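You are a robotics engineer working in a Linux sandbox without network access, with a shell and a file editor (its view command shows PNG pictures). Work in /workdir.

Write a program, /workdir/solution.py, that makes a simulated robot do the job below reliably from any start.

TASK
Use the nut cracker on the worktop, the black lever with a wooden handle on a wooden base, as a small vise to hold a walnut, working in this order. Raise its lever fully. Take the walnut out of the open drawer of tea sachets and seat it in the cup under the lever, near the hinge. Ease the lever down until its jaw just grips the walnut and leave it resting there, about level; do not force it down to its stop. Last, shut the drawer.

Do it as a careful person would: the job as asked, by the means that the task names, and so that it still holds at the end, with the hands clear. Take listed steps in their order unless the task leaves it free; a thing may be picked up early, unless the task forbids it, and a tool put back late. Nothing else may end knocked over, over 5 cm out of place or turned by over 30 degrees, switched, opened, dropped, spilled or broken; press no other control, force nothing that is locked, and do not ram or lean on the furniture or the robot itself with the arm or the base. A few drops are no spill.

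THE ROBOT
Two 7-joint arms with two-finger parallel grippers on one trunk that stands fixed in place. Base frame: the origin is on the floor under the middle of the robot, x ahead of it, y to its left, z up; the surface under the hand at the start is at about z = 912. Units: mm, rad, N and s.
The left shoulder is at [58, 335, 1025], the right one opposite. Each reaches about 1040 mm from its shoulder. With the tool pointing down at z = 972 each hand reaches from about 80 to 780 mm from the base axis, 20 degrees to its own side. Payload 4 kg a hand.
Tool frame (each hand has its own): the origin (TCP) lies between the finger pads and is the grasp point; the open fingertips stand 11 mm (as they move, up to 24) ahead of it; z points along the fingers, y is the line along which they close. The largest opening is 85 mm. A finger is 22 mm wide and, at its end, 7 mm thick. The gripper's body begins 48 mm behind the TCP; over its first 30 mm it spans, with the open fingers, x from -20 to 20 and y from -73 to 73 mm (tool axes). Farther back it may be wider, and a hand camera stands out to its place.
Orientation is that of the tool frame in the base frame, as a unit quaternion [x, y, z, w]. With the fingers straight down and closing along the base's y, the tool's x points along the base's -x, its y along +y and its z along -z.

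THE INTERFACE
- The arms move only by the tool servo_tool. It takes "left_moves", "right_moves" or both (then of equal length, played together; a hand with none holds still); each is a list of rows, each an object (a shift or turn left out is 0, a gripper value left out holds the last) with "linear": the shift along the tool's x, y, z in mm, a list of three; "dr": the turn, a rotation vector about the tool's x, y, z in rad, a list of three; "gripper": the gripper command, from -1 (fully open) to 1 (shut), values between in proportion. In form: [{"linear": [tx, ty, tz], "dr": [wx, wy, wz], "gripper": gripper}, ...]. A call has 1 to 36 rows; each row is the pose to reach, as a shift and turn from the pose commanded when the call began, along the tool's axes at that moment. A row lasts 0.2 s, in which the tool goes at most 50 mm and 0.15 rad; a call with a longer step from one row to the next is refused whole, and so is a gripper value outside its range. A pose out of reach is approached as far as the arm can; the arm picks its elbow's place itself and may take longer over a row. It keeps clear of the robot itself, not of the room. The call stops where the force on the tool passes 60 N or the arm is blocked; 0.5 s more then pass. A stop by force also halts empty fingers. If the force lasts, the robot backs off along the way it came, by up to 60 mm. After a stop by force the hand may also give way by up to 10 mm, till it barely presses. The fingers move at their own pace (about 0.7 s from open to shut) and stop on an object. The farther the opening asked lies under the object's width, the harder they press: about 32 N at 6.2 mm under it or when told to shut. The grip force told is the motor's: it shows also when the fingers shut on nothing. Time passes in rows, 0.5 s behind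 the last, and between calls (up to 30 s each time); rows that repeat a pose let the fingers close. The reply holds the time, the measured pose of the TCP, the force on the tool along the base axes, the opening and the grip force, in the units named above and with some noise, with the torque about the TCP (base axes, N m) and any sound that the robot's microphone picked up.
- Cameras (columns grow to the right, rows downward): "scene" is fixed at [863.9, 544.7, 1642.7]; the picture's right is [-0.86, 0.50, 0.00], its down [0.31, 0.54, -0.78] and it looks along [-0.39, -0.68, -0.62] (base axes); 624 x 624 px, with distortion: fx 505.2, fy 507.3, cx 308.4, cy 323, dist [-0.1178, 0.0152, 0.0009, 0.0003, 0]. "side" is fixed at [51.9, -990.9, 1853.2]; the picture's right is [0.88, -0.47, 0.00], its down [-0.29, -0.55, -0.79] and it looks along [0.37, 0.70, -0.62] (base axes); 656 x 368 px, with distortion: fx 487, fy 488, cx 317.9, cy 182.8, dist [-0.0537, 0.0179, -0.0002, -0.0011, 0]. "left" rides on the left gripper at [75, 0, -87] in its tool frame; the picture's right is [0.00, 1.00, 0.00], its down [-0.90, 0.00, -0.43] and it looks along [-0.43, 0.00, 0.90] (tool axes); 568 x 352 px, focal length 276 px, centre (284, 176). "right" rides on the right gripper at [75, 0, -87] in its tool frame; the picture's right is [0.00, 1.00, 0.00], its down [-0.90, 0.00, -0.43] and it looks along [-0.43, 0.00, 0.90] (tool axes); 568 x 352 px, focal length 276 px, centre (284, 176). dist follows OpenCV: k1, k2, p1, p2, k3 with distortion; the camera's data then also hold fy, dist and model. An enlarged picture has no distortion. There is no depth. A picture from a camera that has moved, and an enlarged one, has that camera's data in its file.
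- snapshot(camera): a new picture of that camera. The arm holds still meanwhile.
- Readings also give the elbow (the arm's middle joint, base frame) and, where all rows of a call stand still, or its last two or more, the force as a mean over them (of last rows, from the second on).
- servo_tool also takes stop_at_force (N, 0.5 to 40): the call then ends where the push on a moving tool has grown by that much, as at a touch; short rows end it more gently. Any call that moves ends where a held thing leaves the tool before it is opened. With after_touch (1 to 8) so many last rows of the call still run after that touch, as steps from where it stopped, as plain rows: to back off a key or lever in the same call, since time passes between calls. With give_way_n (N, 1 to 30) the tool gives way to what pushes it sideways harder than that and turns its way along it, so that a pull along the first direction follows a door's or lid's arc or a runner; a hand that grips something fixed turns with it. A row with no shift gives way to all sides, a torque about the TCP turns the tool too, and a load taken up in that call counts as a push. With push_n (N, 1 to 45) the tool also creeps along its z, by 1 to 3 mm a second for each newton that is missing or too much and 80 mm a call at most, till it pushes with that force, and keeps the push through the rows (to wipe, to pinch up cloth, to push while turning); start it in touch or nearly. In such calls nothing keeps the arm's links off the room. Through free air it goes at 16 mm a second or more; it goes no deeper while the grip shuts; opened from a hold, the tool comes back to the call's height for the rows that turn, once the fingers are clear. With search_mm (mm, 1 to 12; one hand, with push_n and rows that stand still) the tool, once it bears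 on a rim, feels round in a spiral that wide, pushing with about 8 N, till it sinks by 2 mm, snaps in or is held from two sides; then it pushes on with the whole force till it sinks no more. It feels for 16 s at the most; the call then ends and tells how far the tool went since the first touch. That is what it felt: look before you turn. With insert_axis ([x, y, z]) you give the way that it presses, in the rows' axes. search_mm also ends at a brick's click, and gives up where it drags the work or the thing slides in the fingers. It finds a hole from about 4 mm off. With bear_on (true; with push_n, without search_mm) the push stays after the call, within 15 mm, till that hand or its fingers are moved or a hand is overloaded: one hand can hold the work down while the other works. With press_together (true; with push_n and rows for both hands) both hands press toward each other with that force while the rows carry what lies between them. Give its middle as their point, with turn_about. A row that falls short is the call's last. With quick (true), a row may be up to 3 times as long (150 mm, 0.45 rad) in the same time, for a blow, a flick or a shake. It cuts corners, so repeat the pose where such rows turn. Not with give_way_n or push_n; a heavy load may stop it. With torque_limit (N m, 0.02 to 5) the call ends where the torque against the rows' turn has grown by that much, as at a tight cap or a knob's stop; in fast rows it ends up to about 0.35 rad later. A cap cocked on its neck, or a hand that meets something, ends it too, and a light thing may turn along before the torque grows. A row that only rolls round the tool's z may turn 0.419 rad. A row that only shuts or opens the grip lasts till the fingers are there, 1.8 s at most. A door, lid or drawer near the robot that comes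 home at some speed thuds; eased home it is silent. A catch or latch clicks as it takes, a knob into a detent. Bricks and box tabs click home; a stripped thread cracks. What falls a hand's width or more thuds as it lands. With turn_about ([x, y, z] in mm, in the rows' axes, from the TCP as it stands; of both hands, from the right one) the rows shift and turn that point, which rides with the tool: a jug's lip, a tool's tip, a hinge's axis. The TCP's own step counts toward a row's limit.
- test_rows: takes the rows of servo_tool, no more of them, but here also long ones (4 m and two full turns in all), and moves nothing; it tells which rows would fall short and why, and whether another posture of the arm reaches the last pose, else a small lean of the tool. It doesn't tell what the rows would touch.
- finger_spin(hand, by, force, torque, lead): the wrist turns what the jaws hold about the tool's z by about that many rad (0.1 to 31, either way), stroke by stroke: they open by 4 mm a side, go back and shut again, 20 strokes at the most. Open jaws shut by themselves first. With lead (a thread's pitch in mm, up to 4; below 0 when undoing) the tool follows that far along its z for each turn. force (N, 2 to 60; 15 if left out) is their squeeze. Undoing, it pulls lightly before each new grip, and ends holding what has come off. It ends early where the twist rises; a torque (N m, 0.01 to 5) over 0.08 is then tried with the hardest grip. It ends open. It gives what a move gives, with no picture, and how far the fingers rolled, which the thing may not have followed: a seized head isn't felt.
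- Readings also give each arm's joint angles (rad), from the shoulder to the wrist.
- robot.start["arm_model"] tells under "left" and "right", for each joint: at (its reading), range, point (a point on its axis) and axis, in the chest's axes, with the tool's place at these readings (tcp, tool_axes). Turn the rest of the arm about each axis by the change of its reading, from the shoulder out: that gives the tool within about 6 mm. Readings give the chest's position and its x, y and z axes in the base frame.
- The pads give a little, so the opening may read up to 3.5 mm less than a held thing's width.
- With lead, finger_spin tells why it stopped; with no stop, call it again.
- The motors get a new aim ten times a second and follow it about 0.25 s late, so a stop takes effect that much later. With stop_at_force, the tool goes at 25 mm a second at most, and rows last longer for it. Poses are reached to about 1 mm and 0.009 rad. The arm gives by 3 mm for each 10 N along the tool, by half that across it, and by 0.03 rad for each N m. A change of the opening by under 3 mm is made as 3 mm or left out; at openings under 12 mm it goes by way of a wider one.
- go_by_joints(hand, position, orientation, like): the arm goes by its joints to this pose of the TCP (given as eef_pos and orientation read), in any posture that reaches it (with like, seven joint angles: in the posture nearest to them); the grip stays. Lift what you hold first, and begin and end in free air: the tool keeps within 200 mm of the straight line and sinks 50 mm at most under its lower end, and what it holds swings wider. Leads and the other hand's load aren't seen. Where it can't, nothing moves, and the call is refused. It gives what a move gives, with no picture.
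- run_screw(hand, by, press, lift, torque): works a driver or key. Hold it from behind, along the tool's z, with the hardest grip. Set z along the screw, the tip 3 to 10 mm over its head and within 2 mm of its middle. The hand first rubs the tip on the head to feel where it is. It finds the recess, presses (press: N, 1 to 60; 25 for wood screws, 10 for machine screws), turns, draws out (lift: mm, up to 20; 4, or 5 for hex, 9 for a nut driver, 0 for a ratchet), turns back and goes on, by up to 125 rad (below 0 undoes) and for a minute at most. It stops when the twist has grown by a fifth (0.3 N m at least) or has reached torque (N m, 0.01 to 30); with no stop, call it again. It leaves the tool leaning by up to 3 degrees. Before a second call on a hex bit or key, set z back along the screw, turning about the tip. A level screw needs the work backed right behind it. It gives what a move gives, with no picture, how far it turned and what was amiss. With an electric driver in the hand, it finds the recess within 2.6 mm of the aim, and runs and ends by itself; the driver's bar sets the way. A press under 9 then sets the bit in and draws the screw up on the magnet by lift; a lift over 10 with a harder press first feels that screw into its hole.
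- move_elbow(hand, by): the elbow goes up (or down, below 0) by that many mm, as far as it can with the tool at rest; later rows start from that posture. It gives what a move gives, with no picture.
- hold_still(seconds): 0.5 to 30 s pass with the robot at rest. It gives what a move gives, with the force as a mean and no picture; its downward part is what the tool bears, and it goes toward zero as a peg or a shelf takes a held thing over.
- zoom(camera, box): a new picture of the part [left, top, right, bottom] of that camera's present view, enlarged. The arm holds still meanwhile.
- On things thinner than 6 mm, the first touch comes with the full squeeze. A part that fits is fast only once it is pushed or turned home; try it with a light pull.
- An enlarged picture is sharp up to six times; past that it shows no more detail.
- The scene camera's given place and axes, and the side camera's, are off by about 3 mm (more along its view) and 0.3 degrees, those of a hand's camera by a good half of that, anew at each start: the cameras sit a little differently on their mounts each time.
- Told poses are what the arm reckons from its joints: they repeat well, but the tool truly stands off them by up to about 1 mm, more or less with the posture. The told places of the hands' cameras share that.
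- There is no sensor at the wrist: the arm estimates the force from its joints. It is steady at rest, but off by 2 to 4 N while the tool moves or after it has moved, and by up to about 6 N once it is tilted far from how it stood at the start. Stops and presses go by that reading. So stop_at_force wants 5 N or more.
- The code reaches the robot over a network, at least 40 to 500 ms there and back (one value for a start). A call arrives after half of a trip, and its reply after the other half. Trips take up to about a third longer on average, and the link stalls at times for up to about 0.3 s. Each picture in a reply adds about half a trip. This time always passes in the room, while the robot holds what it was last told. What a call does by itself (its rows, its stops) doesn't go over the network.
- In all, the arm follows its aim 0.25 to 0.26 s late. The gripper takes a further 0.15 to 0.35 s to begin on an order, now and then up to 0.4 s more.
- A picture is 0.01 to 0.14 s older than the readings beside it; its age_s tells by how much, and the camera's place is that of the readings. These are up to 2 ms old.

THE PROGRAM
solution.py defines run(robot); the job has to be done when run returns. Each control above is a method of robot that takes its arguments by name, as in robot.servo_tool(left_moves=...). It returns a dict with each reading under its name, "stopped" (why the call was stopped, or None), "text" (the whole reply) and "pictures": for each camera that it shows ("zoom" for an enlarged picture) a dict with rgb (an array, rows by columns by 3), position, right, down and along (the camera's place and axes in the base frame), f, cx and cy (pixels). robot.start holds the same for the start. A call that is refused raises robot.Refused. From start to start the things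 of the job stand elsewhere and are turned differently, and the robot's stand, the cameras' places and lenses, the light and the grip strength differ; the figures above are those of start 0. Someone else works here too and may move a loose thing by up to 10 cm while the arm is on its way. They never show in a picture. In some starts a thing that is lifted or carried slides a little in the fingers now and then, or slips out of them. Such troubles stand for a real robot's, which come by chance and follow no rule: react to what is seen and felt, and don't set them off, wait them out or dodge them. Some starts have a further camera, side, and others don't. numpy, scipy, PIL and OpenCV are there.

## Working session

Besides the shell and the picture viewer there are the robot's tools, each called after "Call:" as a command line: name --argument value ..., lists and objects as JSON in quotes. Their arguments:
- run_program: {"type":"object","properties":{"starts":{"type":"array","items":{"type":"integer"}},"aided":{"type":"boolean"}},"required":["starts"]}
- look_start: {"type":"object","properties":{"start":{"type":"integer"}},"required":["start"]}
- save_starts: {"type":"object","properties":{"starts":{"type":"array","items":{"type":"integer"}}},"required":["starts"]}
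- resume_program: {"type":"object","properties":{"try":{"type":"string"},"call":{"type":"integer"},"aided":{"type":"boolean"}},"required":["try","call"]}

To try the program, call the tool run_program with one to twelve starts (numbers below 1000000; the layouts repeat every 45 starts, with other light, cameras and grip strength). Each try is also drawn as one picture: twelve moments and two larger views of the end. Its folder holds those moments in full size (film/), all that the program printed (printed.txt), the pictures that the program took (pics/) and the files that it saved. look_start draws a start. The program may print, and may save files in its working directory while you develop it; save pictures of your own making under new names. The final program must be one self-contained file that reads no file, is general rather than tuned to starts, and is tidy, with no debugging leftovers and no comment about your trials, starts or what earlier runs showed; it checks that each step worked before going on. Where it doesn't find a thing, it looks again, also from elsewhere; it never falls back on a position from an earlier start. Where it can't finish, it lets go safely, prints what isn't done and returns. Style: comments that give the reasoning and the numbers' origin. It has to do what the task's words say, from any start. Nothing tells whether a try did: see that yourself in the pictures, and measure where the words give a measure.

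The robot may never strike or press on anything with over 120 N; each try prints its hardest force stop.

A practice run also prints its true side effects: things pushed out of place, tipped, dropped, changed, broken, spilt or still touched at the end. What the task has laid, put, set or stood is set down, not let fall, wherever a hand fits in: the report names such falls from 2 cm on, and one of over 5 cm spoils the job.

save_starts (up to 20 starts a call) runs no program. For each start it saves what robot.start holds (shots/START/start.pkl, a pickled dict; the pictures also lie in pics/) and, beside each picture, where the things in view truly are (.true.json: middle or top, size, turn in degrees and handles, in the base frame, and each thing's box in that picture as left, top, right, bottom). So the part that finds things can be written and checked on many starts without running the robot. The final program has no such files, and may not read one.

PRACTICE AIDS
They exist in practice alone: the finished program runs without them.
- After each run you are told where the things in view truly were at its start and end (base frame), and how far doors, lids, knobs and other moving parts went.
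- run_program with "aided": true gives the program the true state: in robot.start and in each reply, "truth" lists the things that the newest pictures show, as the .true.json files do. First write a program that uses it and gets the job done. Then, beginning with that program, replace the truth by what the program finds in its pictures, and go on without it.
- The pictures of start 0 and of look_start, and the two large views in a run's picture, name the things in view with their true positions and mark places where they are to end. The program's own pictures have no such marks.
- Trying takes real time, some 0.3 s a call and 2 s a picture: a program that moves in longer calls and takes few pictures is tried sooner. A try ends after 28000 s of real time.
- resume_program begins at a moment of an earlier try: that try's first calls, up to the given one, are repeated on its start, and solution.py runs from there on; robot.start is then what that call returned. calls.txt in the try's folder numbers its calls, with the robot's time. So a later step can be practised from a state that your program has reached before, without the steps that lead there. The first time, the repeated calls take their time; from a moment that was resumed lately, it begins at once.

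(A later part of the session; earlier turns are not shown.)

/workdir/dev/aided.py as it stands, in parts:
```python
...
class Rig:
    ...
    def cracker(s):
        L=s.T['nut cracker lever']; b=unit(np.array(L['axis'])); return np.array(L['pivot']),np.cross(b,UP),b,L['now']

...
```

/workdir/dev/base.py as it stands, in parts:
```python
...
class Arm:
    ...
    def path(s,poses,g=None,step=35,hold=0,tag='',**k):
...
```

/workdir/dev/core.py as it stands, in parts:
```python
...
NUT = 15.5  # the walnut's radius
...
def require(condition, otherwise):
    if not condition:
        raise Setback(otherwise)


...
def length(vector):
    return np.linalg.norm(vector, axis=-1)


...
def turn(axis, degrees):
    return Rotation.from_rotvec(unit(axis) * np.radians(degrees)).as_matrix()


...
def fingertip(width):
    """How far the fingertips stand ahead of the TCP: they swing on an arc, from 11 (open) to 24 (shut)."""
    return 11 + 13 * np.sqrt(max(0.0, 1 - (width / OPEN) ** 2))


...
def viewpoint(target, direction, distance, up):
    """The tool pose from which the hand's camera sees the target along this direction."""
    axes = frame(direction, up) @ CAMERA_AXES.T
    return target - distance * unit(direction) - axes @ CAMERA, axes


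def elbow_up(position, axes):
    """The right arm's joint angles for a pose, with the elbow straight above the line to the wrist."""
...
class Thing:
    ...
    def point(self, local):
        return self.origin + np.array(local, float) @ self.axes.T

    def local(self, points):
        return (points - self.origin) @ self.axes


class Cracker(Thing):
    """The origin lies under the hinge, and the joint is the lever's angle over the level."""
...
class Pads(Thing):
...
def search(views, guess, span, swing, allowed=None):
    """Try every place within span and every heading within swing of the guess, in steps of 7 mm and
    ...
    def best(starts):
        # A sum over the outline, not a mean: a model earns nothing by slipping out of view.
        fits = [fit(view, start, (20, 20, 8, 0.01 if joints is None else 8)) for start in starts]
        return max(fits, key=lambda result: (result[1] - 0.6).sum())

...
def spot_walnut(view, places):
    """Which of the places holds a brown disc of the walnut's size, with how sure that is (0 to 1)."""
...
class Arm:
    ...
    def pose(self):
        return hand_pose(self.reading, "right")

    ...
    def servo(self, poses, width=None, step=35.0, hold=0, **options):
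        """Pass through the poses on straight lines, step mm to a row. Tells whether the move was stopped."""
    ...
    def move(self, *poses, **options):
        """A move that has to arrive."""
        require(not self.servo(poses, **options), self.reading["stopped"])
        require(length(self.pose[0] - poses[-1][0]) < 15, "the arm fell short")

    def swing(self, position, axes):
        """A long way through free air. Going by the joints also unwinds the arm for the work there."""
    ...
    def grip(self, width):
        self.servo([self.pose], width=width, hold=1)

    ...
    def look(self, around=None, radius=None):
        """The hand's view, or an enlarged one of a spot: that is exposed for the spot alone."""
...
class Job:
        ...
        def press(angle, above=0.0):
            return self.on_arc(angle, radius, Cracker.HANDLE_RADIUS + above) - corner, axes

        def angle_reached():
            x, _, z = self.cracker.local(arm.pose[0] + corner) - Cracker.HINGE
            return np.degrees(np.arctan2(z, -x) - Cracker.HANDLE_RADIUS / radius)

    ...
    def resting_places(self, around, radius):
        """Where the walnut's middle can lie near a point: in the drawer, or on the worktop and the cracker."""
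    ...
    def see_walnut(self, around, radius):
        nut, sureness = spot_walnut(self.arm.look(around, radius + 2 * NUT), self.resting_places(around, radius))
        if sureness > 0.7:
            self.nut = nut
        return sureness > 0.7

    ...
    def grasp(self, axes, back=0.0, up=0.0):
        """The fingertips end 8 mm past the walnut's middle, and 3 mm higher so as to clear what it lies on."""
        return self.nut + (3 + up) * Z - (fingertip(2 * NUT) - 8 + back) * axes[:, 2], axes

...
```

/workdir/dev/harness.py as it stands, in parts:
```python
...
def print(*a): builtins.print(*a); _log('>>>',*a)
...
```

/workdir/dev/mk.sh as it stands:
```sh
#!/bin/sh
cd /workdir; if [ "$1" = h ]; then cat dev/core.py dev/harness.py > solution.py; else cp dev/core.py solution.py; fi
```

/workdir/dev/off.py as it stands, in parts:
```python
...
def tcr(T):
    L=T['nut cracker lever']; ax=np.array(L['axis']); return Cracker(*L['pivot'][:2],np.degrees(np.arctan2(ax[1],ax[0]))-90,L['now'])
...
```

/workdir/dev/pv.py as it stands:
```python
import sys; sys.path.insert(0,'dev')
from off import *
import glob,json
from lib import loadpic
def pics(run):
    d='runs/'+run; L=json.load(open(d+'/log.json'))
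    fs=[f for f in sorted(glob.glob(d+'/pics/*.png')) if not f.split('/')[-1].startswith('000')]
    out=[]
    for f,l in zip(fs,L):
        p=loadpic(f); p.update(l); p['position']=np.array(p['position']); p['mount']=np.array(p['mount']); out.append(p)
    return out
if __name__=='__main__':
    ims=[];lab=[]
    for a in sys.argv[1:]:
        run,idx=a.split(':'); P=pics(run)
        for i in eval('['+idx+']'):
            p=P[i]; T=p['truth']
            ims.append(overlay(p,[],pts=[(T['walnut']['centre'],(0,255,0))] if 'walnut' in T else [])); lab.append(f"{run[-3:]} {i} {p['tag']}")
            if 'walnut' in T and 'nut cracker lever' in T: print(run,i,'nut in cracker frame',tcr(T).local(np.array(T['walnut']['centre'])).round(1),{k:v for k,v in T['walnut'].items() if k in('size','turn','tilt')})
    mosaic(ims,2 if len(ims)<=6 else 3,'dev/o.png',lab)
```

```bash
cd /workdir; grep -n -B7 "h-3[0-9]\.\|h-4[01]\." runs/011_start93/out.txt | head -9 | cut -c1-130;  grep -n -B6 "h-3[0-9]\.\|h-4[01]\." runs/011_start99/out.txt | head -8 | cut -c1-130; echo; grep -A22 "pic14 " runs/011_start97/out.txt | cut -c1-130; echo;  grep -A12 "pic30 " runs/011_start96/out.txt | cut -c1-130
```

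```text
73-go see_cracker.travel t177 p[729 34 1120] F[0 1 2] w40.0 q[-0.8 0.3 0.1 1.9 -1.2 1.2 0.6]  
74-se lower_lever.see_cracker t179 p[729 34 1120] F[0 1 2] w85.3 q[-0.8 0.3 0.1 1.9 -1.2 1.2 0.6]  
75-  pic14 snapshot lower_lever.see_cracker
76-    nut cracker 796 204 h-44.6 j28.2 sup0.91 err 0.4 2.1 h0.4 j0.0 (true 28.2)
77-go lower_lever t187 p[618 102 1138] F[-0 -0 2] w85.3 q[0.2 0.1 -0.1 1.6 0.5 1.2 -1.1]  
78-se lower_lever t189 p[617 202 1138] F[-1 -0 1] w0.0 q[0.3 0.3 -0.0 1.3 0.5 1.3 -1.2]  
79-  pic15 snapshot lower_lever.confirm_cracker
80:    nut cracker 794 193 h-36.3 j28.2 sup0.82 err 0.4 1.0 h-0.2 j0.9 (true 27.3)
--
74-se lower_lever.see_cracker t172 p[785 32 1120] F[-2 2 -0] w85.3 q[-0.8 0.4 0.0 1.7 -1.2 1.2 0.5]  
75-  pic14 snapshot lower_lever.see_cracker
76-    nut cracker 851 202 h-44.3 j27.9 sup0.89 err -0.2 2.2 h0.3 j-0.1 (true 28.0)
77-go lower_lever t179 p[673 100 1138] F[-1 1 -1] w85.3 q[0.0 0.2 -0.0 1.5 0.4 1.1 -1.0]  
78-se lower_lever t181 p[672 199 1137] F[-1 0 -2] w0.0 q[0.2 0.3 -0.0 1.3 0.5 1.3 -1.1]  
79-  pic15 snapshot lower_lever.confirm_cracker
80:    nut cracker 848 194 h-38.8 j27.9 sup0.83 err -1.7 -0.2 h0.1 j1.8 (true 26.1)
--

  pic14 snapshot lower_lever.see_cracker
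    nut cracker 772 273 h-45.0 j27.8 sup0.83 err -0.6 1.1 h0.0 j-0.2 (true 28.0)
go lower_lever t150 p[592 173 1137] F[1 0 -0] w85.3 q[0.3 0.2 -0.1 1.5 0.5 1.3 -1.3]  
se lower_lever t151 p[592 273 1137] F[0 -0 -0] w2.4 q[0.4 0.4 -0.0 1.1 0.5 1.4 -1.3]  
  pic15 snapshot lower_lever.confirm_cracker
    locate NONE nut cracker
se lower_lever t154 p[555 271 1052] F[2 1 0] w0.0 q[0.5 0.4 0.0 1.4 0.5 1.2 -1.5]  
se lower_lever t162 p[549 272 1017] F[1 1 0] w0.0 q[0.5 0.5 0.0 1.5 0.6 1.1 -1.6]  
se lower_lever t166 p[548 273 999] F[-0 3 4] w0.0 q[0.5 0.5 0.0 1.5 0.6 1.1 -1.6]  
>>> Could not ease the lever onto the walnut at this attempt: the jaw met no walnut.
se let_go t168 p[504 272 1076] F[1 1 0] w0.0 q[0.6 0.4 -0.0 1.4 0.5 1.3 -1.5]  
go see_cracker.travel t175 p[705 105 1120] F[1 -1 1] w0.0 q[-0.7 0.2 0.0 2.0 -1.3 1.0 0.6]  
se lower_lever.see_cracker t177 p[705 105 1120] F[0 -2 2] w85.3 q[-0.7 0.2 0.0 2.0 -1.3 1.0 0.6]  
  pic16 snapshot lower_lever.see_cracker
    nut cracker 775 267 h-40.7 j0.2 sup0.84 err -0.1 1.0 h0.6 j-0.2 (true 0.4)
go see_cracker.travel t179 p[721 95 1097] F[0 -1 2] w85.3 q[-0.7 0.3 0.1 1.9 -1.3 1.1 0.6]  
se lower_lever.see_cracker t180 p[721 95 1098] F[0 -1 2] w85.3 q[-0.7 0.3 0.1 1.9 -1.3 1.1 0.6]  
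  pic17 snapshot lower_lever.see_cracker
    nut cracker 775 267 h-40.9 j0.2 sup0.82 err -0.3 1.4 h0.4 j-0.2 (true 0.4)
go lower_lever t188 p[560 152 1040] F[0 0 -1] w85.3 q[0.4 0.2 0.0 1.8 0.6 1.0 -1.4]  
se lower_lever t190 p[553 252 1040] F[-0 1 -0] w0.0 q[0.5 0.4 -0.0 1.6 0.6 1.1 -1.5]  
  pic18 snapshot lower_lever.confirm_cracker
    nut cracker 775 268 h-40.4 j0.2 sup0.81 err 0.3 1.9 h0.9 j-0.2 (true 0.4)

  pic30 snapshot lower_lever.see_cracker
    nut cracker 721 326 h-44.1 j28.1 sup0.87 err -0.5 -1.1 h0.4 j-0.3 (true 28.4)
go lower_lever t215 p[545 224 1138] F[2 0 0] w85.2 q[0.5 0.3 0.0 1.4 0.5 1.4 -1.4]  
se lower_lever t216 p[542 324 1139] F[2 1 1] w0.0 q[0.6 0.5 0.0 1.0 0.5 1.5 -1.3]  
  pic31 snapshot lower_lever.confirm_cracker
    nut cracker 722 328 h-44.1 j28.1 sup0.83 err -0.4 0.8 h0.5 j-0.3 (true 28.4)
se lower_lever t219 p[505 325 1052] F[1 0 1] w0.0 q[0.7 0.5 0.0 1.3 0.5 1.3 -1.5]  
se lower_lever t227 p[499 325 1016] F[3 0 1] w0.0 q[0.7 0.5 0.0 1.3 0.5 1.2 -1.6]  
se lower_lever t231 p[499 324 999] F[3 0 3] w0.0 q[0.7 0.6 0.0 1.4 0.6 1.2 -1.6]  
>>> Could not ease the lever onto the walnut at this attempt: the jaw met no walnut.
se let_go t233 p[453 324 1075] F[2 -0 2] w0.0 q[0.8 0.5 0.0 1.2 0.5 1.4 -1.6]  
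REFUSED go_by_joints it found no way there; nothing moved
se see_cracker.travel t237 p[657 158 1120] F[-0 1 0] w0.0 q[-0.5 0.1 0.0 2.0 -1.4 0.9 0.6]  
```

```bash
cd /workdir; grep -n "true -\|true 0" runs/011_start96/out.txt | sed 's/.*(true/(true/' | tr '\n' ' '; grep -A7 "pic34 " runs/011_start96/out.txt | cut -c1-100; python3 dev/pv.py 011_start96:12,20,28,33 011_start103:12,16 ; for r in 92 93 94 98 99 100 101; do grep "se lower_lever t.*stopped" runs/011_start$r/out.txt | awk '{printf "%s %s%s%s row%s | ",$6,$7,$8,$9,$21}'; python3 -c "
import json;T=json.load(open('runs/011_start$r/log.json'))[-1]['truth'];print(T['nut cracker lever']['now'],T['walnut'].get('tilt'))"; done
```

```text
(true -6.0) (true -6.0) (true -3.6) (true -3.6) (true -3.6) (true -3.6) (true -3.6) (true -3.5) (true -3.5) (true -3.5) (true -3.5)   pic34 snapshot lower_lever.confirm_cracker
    nut cracker 723 328 h-44.4 j-4.1 sup0.86 err 0.8 0.1 h0.2 j-0.5 (true -3.6)
se lower_lever t256 p[500 324 1003] F[3 0 1] w0.0 q[0.7 0.6 0.0 1.4 0.6 1.2 -1.6]  
se lower_lever t257 p[500 326 998] F[2 -1 3] w0.0 q[0.7 0.6 0.0 1.4 0.6 1.2 -1.6]  
>>> Could not ease the lever onto the walnut at this attempt: the jaw met no walnut.
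se let_go t259 p[456 325 1076] F[3 1 1] w0.0 q[0.7 0.5 0.0 1.2 0.5 1.4 -1.6]  
go see_cracker.travel t266 p[657 159 1097] F[3 1 1] w0.0 q[-0.4 0.2 0.1 2.1 -1.5 0.9 0.7]  
se lower_lever.see_cracker t268 p[657 159 1097] F[3 1 1] w85.2 q[-0.4 0.2 0.1 2.1 -1.5 0.9 0.7]  
011_start96 12 nut in cracker frame [-36.    6.6  40. ] {'size': [36.0, 31.0, 31.0], 'tilt': 42}
011_start96 20 nut in cracker frame [-36.8  -5.4  39. ] {'size': [36.0, 31.0, 31.0], 'tilt': 66}
011_start96 28 nut in cracker frame [-41.   -1.1  38. ] {'size': [36.0, 31.0, 31.0], 'tilt': 78}
011_start96 33 nut in cracker frame [-41.   -1.1  38. ] {'size': [36.0, 31.0, 31.0], 'tilt': 77}
011_start103 12 nut in cracker frame [-52.3   2.8  40. ] {'size': [36.0, 31.0, 31.0], 'tilt': 37}
011_start103 16 nut in cracker frame [-52.3   2.8  40. ] {'size': [36.0, 31.0, 31.0], 'tilt': 37}
1010] F[-201] row13 | 1010] F[-102] row10 | -0.6 44
1009] F[105] row13 | 1009] F[114] row10 | -0.6 44
1010] F[1-13] row12 | 1010] F[-000] row9 | -0.4 1
1010] F[133] row9 | 1011] F[-232] row8 | -0.4 0
1010] F[-112] row11 | 1010] F[-113] row11 | -0.5 45
1010] F[1-22] row10 | 1011] F[-0-11] row7 | -0.4 1
1010] F[-0-13] row11 | 1011] F[113] row10 | -0.4 1
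```

View /workdir/dev/o.png

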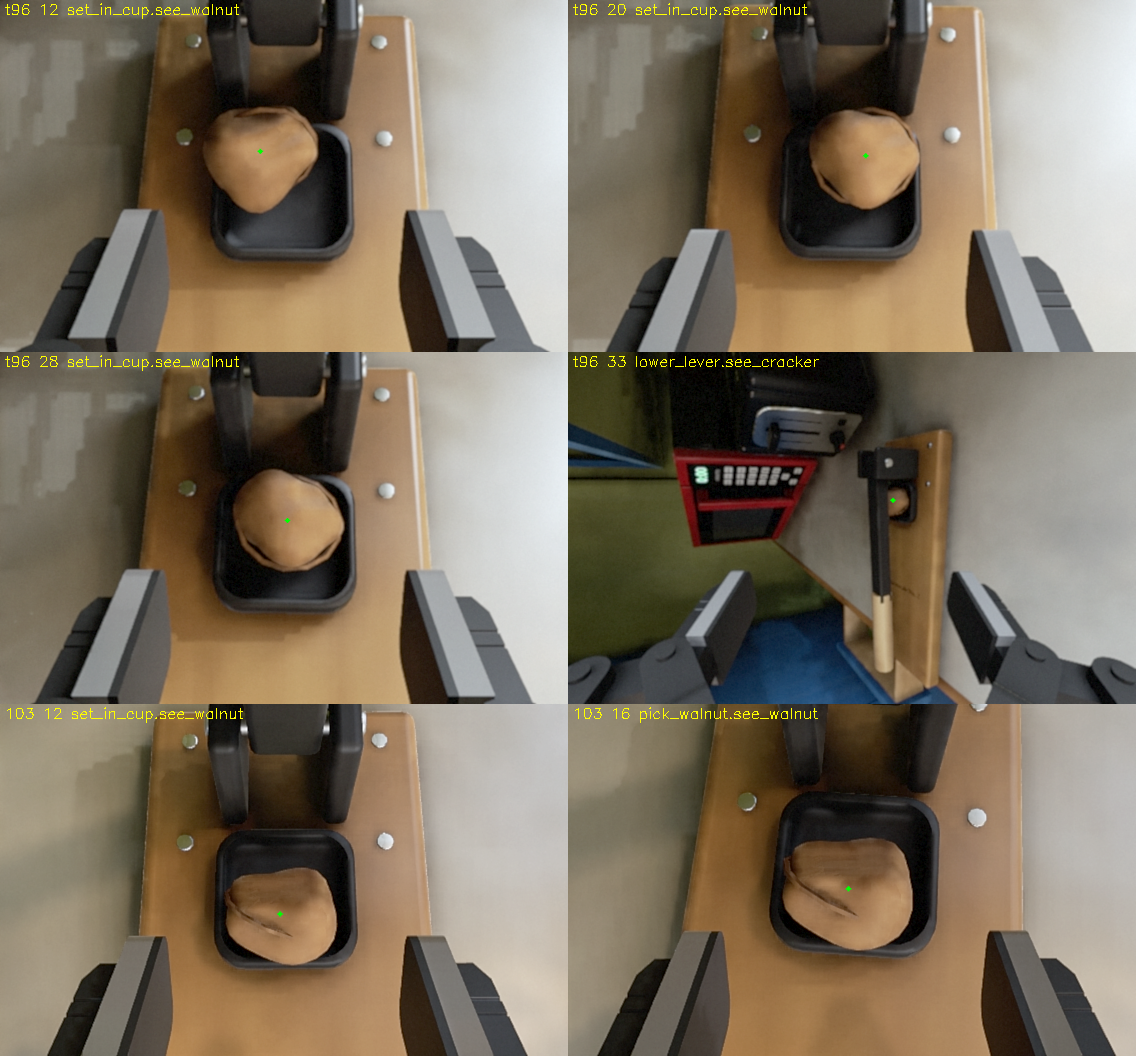

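```bash
cd /workdir; cat > dev/t6.py <<'E'
import sys; sys.path.insert(0,'dev')
from off import *
import glob,json
for d in sorted(sum([glob.glob('runs/'+a+'*') for a in sys.argv[1:]],[])):
    L=json.load(open(d+'/log.json')); o=open(d+'/out.txt').read().split('\n')
    rel=[l for l in o if 'set_in_cup.carry' in l]
    for i,p in enumerate(L):
        if p['tag']=='seat_walnut.set_in_cup' and i+2<len(L):
            w=p['truth']['walnut']; R=np.array(p['pose'][1]); a=L[i+2]['truth']; w2=a['walnut']
            ih=(np.array(w['centre'])-p['pose'][0])@R
            k=[j for j,l in enumerate(o) if l.startswith('  pic%d '%(i+1))][0]; z=float(o[k-2].split('p[')[1].split(']')[0].split()[2])
            print(d[-3:],'w%.0f'%p['width'],'lean %.0f'%np.degrees(np.arccos(-R[2,2])),'inhand',ih.round(1),'tilt',w.get('tilt'),'turn',w.get('turned',w.get('turn')),'relz %.1f'%(z+(R@ih)[2]-951),'-> ',tcr(a).local(np.array(w2['centre'])).round(1)-[-45,0,39],w2.get('tilt'))
print(w)
E
python3 dev/t6.py 010 011; grep -A3 "pic16 " runs/011_start103/out.txt | cut -c1-150
```

```text
t90 w36 lean 45 inhand [-1.3  0.4 18. ] tilt 10 turn None relz 1.4 ->  [9.7 4.5 2. ] 32
t90 w32 lean 45 inhand [-0.1  0.8 17.2] tilt 38 turn None relz 2.9 ->  [ 2.5 -3.9  0. ] 44
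t91 w33 lean 55 inhand [-2.4  0.4 18.1] tilt 0 turn None relz 2.7 ->  [-4.5  6.   0. ] 44
100 w32 lean 45 inhand [ 0.   0.1 17.5] tilt 7 turn None relz 3.7 ->  [-0.2  3.1  0. ] 0
101 w33 lean 49 inhand [-3.7  0.4 15.9] tilt 1 turn None relz 1.8 ->  [-1.7 -0.   0. ] 0
103 w33 lean 45 inhand [-1.8  0.8 19.3] tilt 0 turn None relz 2.1 ->  [-7.3  2.8  1. ] 37
t92 w33 lean 45 inhand [-2.7  0.8 17.3] tilt 5 turn None relz 1.9 ->  [7.6 8.  1. ] 40
t92 w33 lean 45 inhand [-3.6  0.  16.9] tilt 37 turn None relz 1.5 ->  [-0.3  0.3  0. ] 44
t93 w30 lean 45 inhand [-4.5  0.4 18.7] tilt 15 turn None relz 1.6 ->  [-0.3  1.4  0. ] 0
t94 w29 lean 50 inhand [-2.7  0.3 19.3] tilt 0 turn None relz 0.6 ->  [3.3 0.7 0. ] 0
t96 w35 lean 50 inhand [-2.5  0.2 16. ] tilt 1 turn None relz 2.8 ->  [9.  6.6 1. ] 42
t96 w35 lean 45 inhand [-1.9  0.5 19. ] tilt 43 turn None relz -0.8 ->  [ 8.2 -5.4  0. ] 66
t96 w33 lean 50 inhand [-3.5  0.4 19.8] tilt 67 turn None relz -0.4 ->  [ 4.  -1.1 -1. ] 78
t97 w32 lean 45 inhand [-3.5 -0.4 16.6] tilt 9 turn None relz 1.8 ->  [ 1.2 -0.   0. ] 0
t98 w36 lean 45 inhand [-1.1 -0.1 18.3] tilt 0 turn None relz 3.3 ->  [0.4 1.8 0. ] 0
t99 w32 lean 45 inhand [-3.4  1.3 22.5] tilt 9 turn None relz 0.7 ->  [-0.2  3.1  0. ] 0
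{'name': 'walnut', 'centre': [655.0, -373.0, 977.0], 'size': [36.0, 31.0, 31.0], 'yaw': 67.0, 'tilt': 9, 'foot_top_z': [959.0, 995.0]}
  pic16 zoom pick_walnut.see_walnut
    nut 759 203 950 sure0.93 err -0.4 -0.5 -2.0
se seat_walnut.pick_walnut t134 p[748 203 964] F[-1 -1 1] w50.3 q[0.3 0.5 0.1 1.7 1.1 0.6 -1.7]  
se seat_walnut.pick_walnut t136 p[748 202 964] F[-1 -4 2] w46.4 q[0.3 0.5 0.1 1.7 1.1 0.6 -1.7]  
```

```bash
cd /workdir; cat > dev/ed.py <<'E'
class Ed:
    def __init__(s,f='/workdir/dev/core.py'): s.f=f; s.s=open(f).read()
    def __call__(s,a,b):
        assert s.s.count(a)==1,(s.s.count(a),a); s.s=s.s.replace(a,b); open(s.f,'w').write(s.s)
    def between(s,a,z,b):
        assert s.s.count(a)==1,(s.s.count(a),a); i=s.s.index(a); j=s.s.index(z,i+1); s.s=s.s[:i]+b+s.s[j:]; open(s.f,'w').write(s.s)
E
python3 - <<'E'
import sys; sys.path.insert(0,'dev')
from ed import Ed
rep=Ed()
rep('''    return np.array([pan, dip, 0, bend, -twist, nod, -roll % (2 * np.pi) - np.pi]).tolist()
''','''    return np.array([pan, dip, 0, bend, -twist, nod, -roll % (2 * np.pi) - np.pi])


def tool_axes(joints):
    """The tool's axes at these joint angles: the joints turn about z and y by turns."""
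    axes = np.eye(3)
    for axis, angle in zip((Z, Y, -Z, Y, -Z, Y, -Z), np.degrees(joints)):
        axes = axes @ turn(axis, angle)
    return axes @ turn(Z, 180)
''')
rep.between('    def swing(self','    def grip(self','''    def swing(self, position, axes):
        """A long way through free air. Going by the joints unwinds the arm for the work there, but lets the
        tool bow out by up to 200 mm. So the way is cut into stages of half a radian, each of which ends on
        the straight line; that leaves a bow of about 10 mm."""
        origin, first, last = self.pose[0], np.array(self.reading["right_joint angles"]), elbow_up(position, axes)
        stages = int(np.abs(last - first)[:6].max() / 0.5) + 1  # the last joint only rolls the tool
        for share in np.arange(1, stages + 1) / stages:
            place, joints = origin + share * (position - origin), first + share * (last - first)
            try:
                self.reading = self.robot.go_by_joints(hand="right", position=place.tolist(), like=joints.tolist(),
                                                       orientation=Rotation.from_matrix(tool_axes(joints)).as_quat().tolist())
            except self.robot.Refused:
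                self.move((place, tool_axes(joints)))
            require(not self.reading["stopped"], self.reading["stopped"])

''')
rep('''    MIDDLE = np.array([-115.0, 0, 0])
''','''    MIDDLE = np.array([-115.0, 0, 0])
    STRAY = 130  # how far off a guess may be: somebody may have moved it by 10 cm
''')
rep('''    MIDDLE = np.array([-100.0, 0, 0])
''','''    MIDDLE = np.array([-100.0, 0, 0])
    STRAY = 35  # it is built in, so only the error of the wide search counts
''')
rep('''    # Somebody may have moved it by 10 cm.
    thing, support = best([guess] + [thing for thing, _ in search([view], guess, 130, 30)])''','''    thing, support = best([guess] + [thing for thing, _ in search([view], guess, guess.STRAY, 30)])''')
rep('''press(angle, 25)[0] - 100 * self.cracker.left''','''press(angle, 25)[0] - 130 * self.cracker.left''')
rep('''Cracker.TRAVEL[0] + 1.5, -0.27)]
            require(arm.servo(path, stop_at_force=6), "the jaw met no walnut")
''','''Cracker.TRAVEL[0], -0.27)]
            stopped = arm.servo(path, stop_at_force=6)
            require(stopped and angle_reached() > Cracker.TRAVEL[0] + 1.2, "the jaw met no walnut")
''')
rep(''' is the walnut. The lever's own stop is never reached.''',''' is the walnut.''')
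rep('''    def see_walnut(self, around, radius):
        nut, sureness = spot_walnut(self.arm.look(around, radius + 2 * NUT), self.resting_places(around, radius))
        if sureness > 0.7:
            self.nut = nut
        return sureness > 0.7
''','''    def see_walnut(self, around, radius, least):
        """Look for the walnut round a point; least is how sure the sighting has to be."""
        nut, sureness = spot_walnut(self.arm.look(around, radius + 2 * NUT), self.resting_places(around, radius))
        if sureness > least:
            self.nut = nut
        return sureness > least
''')
rep('self.see_walnut(spot, 115)','self.see_walnut(spot, 115, 0.7)')
rep('self.see_walnut(self.cracker.point(Cracker.SEAT), 24)','self.see_walnut(self.cracker.point(Cracker.SEAT), 24, 0.6)')
rep('''        """The fingertips end 8 mm past the walnut's middle, and 3 mm higher so as to clear what it lies on."""
        return self.nut + (3 + up) * Z - (fingertip(2 * NUT) - 8 + back) * axes[:, 2], axes
''','''        """The walnut's middle goes about 6 mm inside the pads' end and lower edge. The leaning fingers then
        reach 8 mm under it, so that it just meets the cup's floor before they meet the rim."""
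        if length(self.nut - self.cracker.point(Cracker.SEAT)) < 25:
            up += 3  # in the cup, the fingers have to shut over the rim
        return self.nut + up * Z - axes @ [-5.5, 0, fingertip(2 * NUT) - 6 + back], axes
''')
rep('''        for back, up in ((90, 40), (45, 8)):
            arm.move(self.grasp(axes, back, up), width=opening, step=25)
            require(self.see_walnut(self.nut, 15), "the walnut is no longer there")
''','''        sightings = [self.nut]
        for back, up in ((90, 40), (45, 8)):
            arm.move(self.grasp(axes, back, up), width=opening, step=25)
            # The fingers hide part of its outline here, and there is little to mistake for it within 15 mm.
            require(self.see_walnut(self.nut, 15, 0.3), "the walnut is no longer there")
            sightings.append(self.nut)
        self.nut = np.median(sightings, 0)
''')
rep('''        if sureness > 0.7:
            self.in_hand''','''        if sureness > 0.5:
            self.in_hand''')
rep('''self.cracker.point(Cracker.SEAT)) < 8
''','''self.cracker.point(Cracker.SEAT)) < 11
''')
E
python3 - <<'E'
import sys; sys.path.insert(0,'/workdir/dev')
import core as C, numpy as np, kin
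rng=np.random.default_rng(0)
for _ in range(3):
    q=rng.uniform(-1.5,1.5,7); print(np.abs(C.tool_axes(q)-kin.fk('right',q)[1]).max().round(3),end=' ')
p,R=C.viewpoint(np.array([600,-300,950.]),np.array([.5,.7,-.55]),300,C.X); print(np.abs(C.tool_axes(C.elbow_up(p,R))-R).max())
E
dev/mk.sh h
```

```text
0.0 0.0 0.0 4.440892098500626e-16
```

Call:
run_program --starts '[93,95,96,98,102,103]' --aided true

```text
start 93: the program ran to its end; ended at 314 s after 119 calls; force stops 0; side effects: none; picture: runs/012_start93/film.png
truly, at the start (base frame, mm): nut cracker lever middle [606.0, -323.0, 961.0], turned to -6.0 degrees (shut -6.0, open 80.0); walnut middle [739.0, 156.0, 765.0], turned 174.0 degrees; nut cracker cup top [670.0, -387.0, 935.0], turned -135.0 degrees; toaster drawer middle [705.0, 138.0, 771.0], slid to 250.0 (shut 0.0, open 340.0)
truly, at the end (base frame, mm): nut cracker lever middle [607.0, -324.0, 974.0], turned to -0.3 degrees (shut -6.0, open 80.0); walnut middle [671.0, -385.0, 951.0], turned 143.0 degrees; nut cracker cup top [672.0, -388.0, 935.0], turned -135.0 degrees; toaster drawer middle [882.0, -38.0, 771.0], slid to -0.0 (shut 0.0, open 340.0); tea sachet middle [755.0, -13.0, 749.0], turned -132.0 degrees; tea sachet middle [807.0, 38.0, 749.0], turned -135.0 degrees; tea sachet middle [856.0, 90.0, 749.0], turned -134.0 degrees; tea sachet middle [812.0, -71.0, 749.0], turned -131.0 degrees; tea sachet middle [863.0, -20.0, 749.0], turned -133.0 degrees
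truly, parts that move: nut cracker lever turns from -6 (shut) to 80 (open) degrees: -6 at the start, -6 to 80 on the way, -0.3 at the end; toaster drawer slides from 0 (shut) to 340 (open) mm: 250 at the start, -0 to 250 on the way, -0 at the end; dishwasher normal button slides from 0 (shut) to 2 (open) mm: -0 at the start, -0 to -0 on the way, -0 at the end; dishwasher quick button slides from 0 (shut) to 2 (open) mm: -0 at the start, -0 to -0 on the way, -0 at the end; dishwasher heavy button slides from 0 (shut) to 2 (open) mm: -0 at the start, -0 to -0 on the way, -0 at the end; dishwasher cancel button slides from 0 (shut) to 2 (open) mm: -0 at the start, -0 to -0 on the way, -0 at the end; dishwasher start button slides from 0 (shut) to 2 (open) mm: -0 at the start, -0 to -0 on the way, -0 at the end; toaster cancel button slides from 0 (shut) to 2 (open) mm: -0 at the start, -0 to -0 on the way, -0 at the end
Done: the lever rests on the walnut at -0.5 degrees, and the drawer is shut.

start 95: the program ran to its end; ended at 335 s after 120 calls; force stops 0; side effects: none; picture: runs/012_start95/film.png
truly, at the start (base frame, mm): nut cracker lever middle [609.0, -326.0, 961.0], turned to -6.0 degrees (shut -6.0, open 80.0); walnut middle [761.0, 206.0, 766.0], turned -111.0 degrees; nut cracker cup top [673.0, -390.0, 935.0], turned -135.0 degrees; toaster drawer middle [705.0, 138.0, 771.0], slid to 250.0 (shut 0.0, open 340.0)
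truly, at the end (base frame, mm): nut cracker lever middle [610.0, -327.0, 974.0], turned to -0.4 degrees (shut -6.0, open 80.0); walnut middle [674.0, -391.0, 951.0], turned 160.0 degrees; nut cracker cup top [675.0, -391.0, 935.0], turned -135.0 degrees; toaster drawer middle [882.0, -38.0, 771.0], slid to -0.0 (shut 0.0, open 340.0); tea sachet middle [756.0, -13.0, 749.0], turned -132.0 degrees; tea sachet middle [807.0, 38.0, 749.0], turned -135.0 degrees; tea sachet middle [856.0, 90.0, 749.0], turned -134.0 degrees; tea sachet middle [812.0, -71.0, 749.0], turned -131.0 degrees
truly, parts that move: nut cracker lever turns from -6 (shut) to 80 (open) degrees: -6 at the start, -6 to 80 on the way, -0.4 at the end; toaster drawer slides from 0 (shut) to 340 (open) mm: 250 at the start, -0 to 250 on the way, -0 at the end; dishwasher quick button slides from 0 (shut) to 2 (open) mm: -0 at the start, -0 to -0 on the way, -0 at the end; dishwasher normal button slides from 0 (shut) to 2 (open) mm: -0 at the start, -0 to -0 on the way, -0 at the end; dishwasher heavy button slides from 0 (shut) to 2 (open) mm: -0 at the start, -0 to -0 on the way, -0 at the end; dishwasher cancel button slides from 0 (shut) to 2 (open) mm: -0 at the start, -0 to -0 on the way, -0 at the end; dishwasher start button slides from 0 (shut) to 2 (open) mm: -0 at the start, -0 to -0 on the way, -0 at the end; browning dial turns from 0 (shut) to 180 (open) degrees: 90 at the start, 90 to 90 on the way, 90 at the end
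Done: the lever rests on the walnut at -0.7 degrees, and the drawer is shut.

start 96: the program ran to its end; ended at 262 s after 121 calls; force stops 0; side effects: none; picture: runs/012_start96/film.png
truly, at the start (base frame, mm): nut cracker lever middle [647.0, -183.0, 961.0], turned to -6.0 degrees (shut -6.0, open 80.0); walnut middle [735.0, 126.0, 766.0], turned -97.0 degrees; nut cracker cup top [711.0, -247.0, 935.0], turned -135.0 degrees; toaster drawer middle [705.0, 138.0, 771.0], slid to 250.0 (shut 0.0, open 340.0)
truly, at the end (base frame, mm): nut cracker lever middle [645.0, -184.0, 974.0], turned to -0.4 degrees (shut -6.0, open 80.0); walnut middle [709.0, -248.0, 951.0], turned -125.0 degrees; nut cracker cup top [710.0, -248.0, 935.0], turned -135.0 degrees; toaster drawer middle [882.0, -38.0, 771.0], slid to -0.0 (shut 0.0, open 340.0); tea sachet middle [764.0, -22.0, 749.0], turned -132.0 degrees; tea sachet middle [817.0, 28.0, 749.0], turned -135.0 degrees; nut cracker middle [660.0, -199.0, 950.0], turned -135.0 degrees; tea sachet middle [866.0, 80.0, 749.0], turned -134.0 degrees; dishwasher heavy button middle [459.0, -183.0, 806.0], slid to -0.0 (shut 0.0, open 2.0); dishwasher normal button middle [431.0, -211.0, 806.0], slid to -0.0 (shut 0.0, open 2.0); tea sachet middle [817.0, -77.0, 749.0], turned -131.0 degrees
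truly, parts that move: nut cracker lever turns from -6 (shut) to 80 (open) degrees: -6 at the start, -6 to 80 on the way, -0.4 at the end; toaster drawer slides from 0 (shut) to 340 (open) mm: 250 at the start, -0 to 250 on the way, -0 at the end; dishwasher heavy button slides from 0 (shut) to 2 (open) mm: -0 at the start, -0 to -0 on the way, -0 at the end; dishwasher normal button slides from 0 (shut) to 2 (open) mm: -0 at the start, -0 to -0 on the way, -0 at the end; dishwasher quick button slides from 0 (shut) to 2 (open) mm: -0 at the start, -0 to -0 on the way, -0 at the end; dishwasher cancel button slides from 0 (shut) to 2 (open) mm: -0 at the start, -0 to -0 on the way, -0 at the end; browning dial turns from 0 (shut) to 180 (open) degrees: 90 at the start, 90 to 90 on the way, 90 at the end; microwave pizza key slides from 0 (shut) to 2 (open) mm: -0 at the start, -0 to -0 on the way, -0 at the end
Done: the lever rests on the walnut at -0.8 degrees, and the drawer is shut.

start 98: the program ran to its end; ended at 313 s after 125 calls; force stops 0; side effects: none; picture: runs/012_start98/film.png
truly, at the start (base frame, mm): nut cracker lever middle [497.0, -333.0, 961.0], turned to -6.0 degrees (shut -6.0, open 80.0); walnut middle [701.0, 156.0, 766.0], turned -111.0 degrees; nut cracker cup top [561.0, -397.0, 935.0], turned -135.0 degrees; toaster drawer middle [705.0, 138.0, 771.0], slid to 250.0 (shut 0.0, open 340.0); nut cracker middle [512.0, -348.0, 950.0], turned -135.0 degrees
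truly, at the end (base frame, mm): nut cracker lever middle [499.0, -332.0, 974.0], turned to -0.4 degrees (shut -6.0, open 80.0); walnut middle [562.0, -396.0, 951.0], turned -148.0 degrees; nut cracker cup top [563.0, -397.0, 935.0], turned -135.0 degrees; toaster drawer middle [882.0, -38.0, 771.0], slid to -0.0 (shut 0.0, open 340.0); tea sachet middle [757.0, -14.0, 749.0], turned -132.0 degrees; tea sachet middle [808.0, 37.0, 749.0], turned -135.0 degrees; tea sachet middle [856.0, 89.0, 749.0], turned -134.0 degrees; tea sachet middle [813.0, -72.0, 749.0], turned -131.0 degrees
truly, parts that move: nut cracker lever turns from -6 (shut) to 80 (open) degrees: -6 at the start, -6 to 80 on the way, -0.4 at the end; toaster drawer slides from 0 (shut) to 340 (open) mm: 250 at the start, -0 to 250 on the way, -0 at the end; dishwasher cancel button slides from 0 (shut) to 2 (open) mm: -0 at the start, -0 to -0 on the way, -0 at the end; dishwasher quick button slides from 0 (shut) to 2 (open) mm: -0 at the start, -0 to -0 on the way, -0 at the end; dishwasher normal button slides from 0 (shut) to 2 (open) mm: -0 at the start, -0 to -0 on the way, -0 at the end; dishwasher start button slides from 0 (shut) to 2 (open) mm: -0 at the start, -0 to -0 on the way, -0 at the end; dishwasher heavy button slides from 0 (shut) to 2 (open) mm: -0 at the start, -0 to -0 on the way, -0 at the end; browning dial turns from 0 (shut) to 180 (open) degrees: 90 at the start, 90 to 90 on the way, 90 at the end
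Done: the lever rests on the walnut at -0.5 degrees, and the drawer is shut.

start 102: the program ran to its end; ended at 329 s after 121 calls; force stops 0; side effects: none; picture: runs/012_start102/film.png
truly, at the start (base frame, mm): nut cracker lever middle [597.0, -234.0, 961.0], turned to -6.0 degrees (shut -6.0, open 80.0); walnut middle [735.0, 229.0, 766.0], turned -66.0 degrees; nut cracker cup top [661.0, -298.0, 935.0], turned -135.0 degrees; toaster drawer middle [705.0, 138.0, 771.0], slid to 250.0 (shut 0.0, open 340.0)
truly, at the end (base frame, mm): nut cracker lever middle [596.0, -233.0, 974.0], turned to -0.4 degrees (shut -6.0, open 80.0); walnut middle [660.0, -299.0, 951.0], turned -159.0 degrees; nut cracker cup top [662.0, -297.0, 935.0], turned -135.0 degrees; toaster drawer middle [882.0, -38.0, 771.0], slid to -0.0 (shut 0.0, open 340.0); tea sachet middle [764.0, -21.0, 749.0], turned -132.0 degrees; tea sachet middle [816.0, 29.0, 749.0], turned -135.0 degrees; tea sachet middle [865.0, 81.0, 749.0], turned -134.0 degrees; dishwasher heavy button middle [459.0, -183.0, 806.0], slid to -0.0 (shut 0.0, open 2.0); dishwasher normal button middle [431.0, -211.0, 806.0], slid to -0.0 (shut 0.0, open 2.0); tea sachet middle [819.0, -78.0, 749.0], turned -131.0 degrees
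truly, parts that move: nut cracker lever turns from -6 (shut) to 80 (open) degrees: -6 at the start, -6 to 80 on the way, -0.4 at the end; toaster drawer slides from 0 (shut) to 340 (open) mm: 250 at the start, -0 to 250 on the way, -0 at the end; dishwasher normal button slides from 0 (shut) to 2 (open) mm: -0 at the start, -0 to -0 on the way, -0 at the end; dishwasher heavy button slides from 0 (shut) to 2 (open) mm: -0 at the start, -0 to -0 on the way, -0 at the end; dishwasher quick button slides from 0 (shut) to 2 (open) mm: -0 at the start, -0 to -0 on the way, -0 at the end; dishwasher cancel button slides from 0 (shut) to 2 (open) mm: -0 at the start, -0 to -0 on the way, -0 at the end; dishwasher start button slides from 0 (shut) to 2 (open) mm: -0 at the start, -0 to -0 on the way, -0 at the end; browning dial turns from 0 (shut) to 180 (open) degrees: 90 at the start, 90 to 90 on the way, 90 at the end
Done: the lever rests on the walnut at -0.5 degrees, and the drawer is shut.

start 103: the program ran to its end; ended at 265 s after 119 calls; force stops 0; side effects: none; picture: runs/012_start103/film.png
truly, at the start (base frame, mm): nut cracker lever middle [618.0, -335.0, 961.0], turned to -6.0 degrees (shut -6.0, open 80.0); walnut middle [704.0, 161.0, 766.0], turned 60.0 degrees; nut cracker cup top [682.0, -400.0, 935.0], turned -135.0 degrees; toaster drawer middle [705.0, 138.0, 771.0], slid to 250.0 (shut 0.0, open 340.0)
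truly, at the end (base frame, mm): nut cracker lever middle [620.0, -335.0, 974.0], turned to -0.4 degrees (shut -6.0, open 80.0); walnut middle [685.0, -402.0, 951.0], turned 22.0 degrees; nut cracker cup top [684.0, -400.0, 935.0], turned -135.0 degrees; toaster drawer middle [882.0, -38.0, 771.0], slid to -0.0 (shut 0.0, open 340.0); tea sachet middle [763.0, -21.0, 749.0], turned -132.0 degrees; tea sachet middle [813.0, 31.0, 749.0], turned -135.0 degrees; tea sachet middle [864.0, 82.0, 749.0], turned -133.0 degrees; dishwasher heavy button middle [459.0, -183.0, 806.0], slid to -0.0 (shut 0.0, open 2.0); dishwasher normal button middle [431.0, -211.0, 806.0], slid to -0.0 (shut 0.0, open 2.0)
truly, parts that move: nut cracker lever turns from -6 (shut) to 80 (open) degrees: -6 at the start, -6 to 80 on the way, -0.4 at the end; toaster drawer slides from 0 (shut) to 340 (open) mm: 250 at the start, -0 to 250 on the way, -0 at the end; dishwasher quick button slides from 0 (shut) to 2 (open) mm: -0 at the start, -0 to -0 on the way, -0 at the end; dishwasher normal button slides from 0 (shut) to 2 (open) mm: -0 at the start, -0 to -0 on the way, -0 at the end; dishwasher heavy button slides from 0 (shut) to 2 (open) mm: -0 at the start, -0 to -0 on the way, -0 at the end; dishwasher cancel button slides from 0 (shut) to 2 (open) mm: -0 at the start, -0 to -0 on the way, -0 at the end; dishwasher start button slides from 0 (shut) to 2 (open) mm: -0 at the start, -0 to -0 on the way, -0 at the end; browning dial turns from 0 (shut) to 180 (open) degrees: 90 at the start, 90 to 90 on the way, 90 at the end
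Done: the lever rests on the walnut at -0.4 degrees, and the drawer is shut.
```

```bash
cd /workdir; python3 dev/sm.py 012 | cut -c1-150; python3 dev/t6.py 012 | head -n -1
```

```text
== 012_start102 minsup 0.84 minsure 0.71 ['Done:t -0.5']
      pic9 check_hold<bring_walnut: nut 565 369 967 sure0.71 err 1.0 2.0 -0.6
== 012_start103 minsup 0.80 minsure 0.78 ['Done:t -0.4']
== 012_start93 minsup 0.78 minsure 0.62 ['Done:t -0.5']
      pic9 check_hold<bring_walnut: nut 566 312 967 sure0.62 err 1.6 1.2 1.8
== 012_start95 minsup 0.81 minsure 0.37 ['Done:t -0.7']
      pic7 see_walnut<pick_walnut: nut 391 683 768 sure0.75 err -1.7 -0.4 1.6
      pic8 see_walnut<pick_walnut: nut 391 683 769 sure0.37 err -1.4 -0.6 2.7
      pic9 check_hold<bring_walnut: nut 569 311 968 sure0.65 err 0.6 2.7 3.1
== 012_start96 minsup 0.80 minsure 0.90 ['Done:t -0.8']
      pic2 confirm_cracker<lift_handle: locate NONE nut cracker
== 012_start98 minsup 0.84 minsure 0.69 ['Done:t -0.5']
      pic4 confirm_cracker<lift_handle: locate NONE nut cracker
      pic11 check_hold<bring_walnut: nut 564 229 966 sure0.69 err 1.5 0.1 0.2
102 w32 lean 55 inhand [-5.   0.2 15.8] tilt 7 turn None relz 0.9 ->  [ 1.1 -2.5  0. ] 0
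103 w33 lean 45 inhand [-4.8  0.8 17.4] tilt 0 turn None relz 1.3 ->  [ 2.6 -1.4  0. ] 0
t93 w30 lean 45 inhand [-7.1 -0.4 16.5] tilt 15 turn None relz 2.3 ->  [-1.7  1.4  0. ] 0
t95 w30 lean 60 inhand [-5.4  0.7 21.1] tilt 0 turn None relz 0.7 ->  [ 0.4 -0.4  0. ] 0
t96 w35 lean 55 inhand [-6.6  0.4 17. ] tilt 0 turn None relz 0.8 ->  [-1.  -0.4  0. ] 0
t98 w35 lean 45 inhand [-5.3 -0.9 16.2] tilt 0 turn None relz 0.8 ->  [-0.3 -0.   0. ] 0
```

```bash
cd /workdir; ls; ls dev; cat dev/mk.sh; wc dev/core.py; cat dev/harness.py
```

```text
dev
pics
runs
shots
solution.py
start0
aided.py
base.py
cal.py
core.py
dv.py
ed.py
gs.py
harness.py
kin.py
lib.py
m_left.png
m_right.png
m_scene.png
m_side.png
mk.sh
mont.py
o.png
off.py
pv.py
see.py
sm.py
t1.py
t2.py
t3.py
t4.py
t5.py
t6.py
tab.py
tc.py
tf.py
tw.py
#!/bin/sh
cd /workdir; if [ "$1" = h ]; then cat dev/core.py dev/harness.py > solution.py; else cp dev/core.py solution.py; fi
  996  6684 52336 dev/core.py


# ======== development harness ========
import json, sys, builtins, traceback
_U=np.array([1,-1,0])/2**.5; _V=np.array([1,1,0])/2**.5
def _K(p): p=np.array(p,float); return np.array([p@_U,p@_V,p[2]])
def _f(v,n=0): return ' '.join(f'{x:.{n}f}' for x in v)
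_LOG=open('out.txt','w'); _T={}; _PICS=[]
def _log(*a): builtins.print(*a,file=_LOG); _LOG.flush()
def print(*a): builtins.print(*a); _log('>>>',*a)
def _who():
    st=[f.name for f in traceback.extract_stack() if hasattr(Job,f.name)]
    return '.'.join(st[-2:])
class _Spy:
    def __init__(s,r): s.r=r; s.start=r.start; s.Refused=r.Refused; s.last=r.start; s.note(r.start)
    def note(s,r):
        for t in r.get('truth',[]): _T[t['name']]=t
    def __getattr__(s,name):
        def call(**k):
            try: r=getattr(s.r,name)(**k)
            except s.r.Refused as e: _log('REFUSED',name,e); raise
            s.note(r)
            if name in('snapshot','zoom'):
                pic=list(r['pictures'].values())[0]; cam=k['camera']
                _PICS.append(dict(tag=_who(),cam=cam,position=np.array(pic['position']).tolist(),f=pic['f'],truth=dict(_T),seen=[t['name'] for t in r.get('truth',[])],pose=[x.tolist() for x in hand_pose(s.last,cam)] if cam in('left','right') else None,width=s.last.get(cam+'_width'),mount=_ARM[0].mount_error.tolist()))
                json.dump(_PICS,open('log.json','w'))
                _log(f'  pic{len(_PICS)-1} {name} {_who()}')
            else:
                s.last=r; h=k.get('hand','right')
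                extra=[l for l in r['text'].split('\n') if not l.startswith(('t:','left_','right_','chest','right joints','left joints','hardest','stops so','stopped in'))]
                _log(f"{name[:2]} {_who()} t{r['t']:.0f} p[{_f(_K(r[h+'_eef_pos']))}] F[{_f(_K(r[h+'_wrist_force']))}] w{r[h+'_width']} q[{_f(r[h+'_joint angles'],1)}]",(r['stopped'] or '')[:90],extra or '')
            return r
        return call
_locate,_spot,_run,_init,_plan=locate,spot_walnut,run,Arm.__init__,Job.plan_grasp
_ARM=[]
def _arm(self,robot): _init(self,robot); _ARM.append(self)
Arm.__init__=_arm
def locate(view,guess,joints=None):
    t=_locate(view,guess,joints)
    if t is None: _log('    locate NONE',guess.NAME); return t
    s=f'    {t.NAME} {_f(_K(t.origin)[:2])} h{t.state[2]:.1f} j{t.joint:.1f} sup{fit(view,t,(.01,)*4,(1.2,))[1].mean():.2f}'
    L=_T.get('nut cracker lever'); d=_T.get('toaster drawer')
    if isinstance(t,Cracker) and L: s+=f" err {_f(_K(t.origin-L['pivot'])[:2],1)} h{t.state[2]-bearing(L['axis'])+90:.1f} j{t.joint-L['now']:.1f} (true {L['now']})"
    if isinstance(t,Drawer) and d: s+=f" err {_f(_K(t.origin-d['centre']-(d['now']-207)*_U)[:2],1)} j{t.joint-d['now']:.1f}"
    _log(s); return t
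def spot_walnut(view,places):
    n,sc=_spot(view,places)
    if n is not None: _log(f'    nut {_f(_K(n))} sure{sc:.2f}',f"err {_f(_K(n-_T['walnut']['centre']),1)}" if 'walnut' in _T else '')
    return n,sc
def run(robot): _run(_Spy(robot))
```

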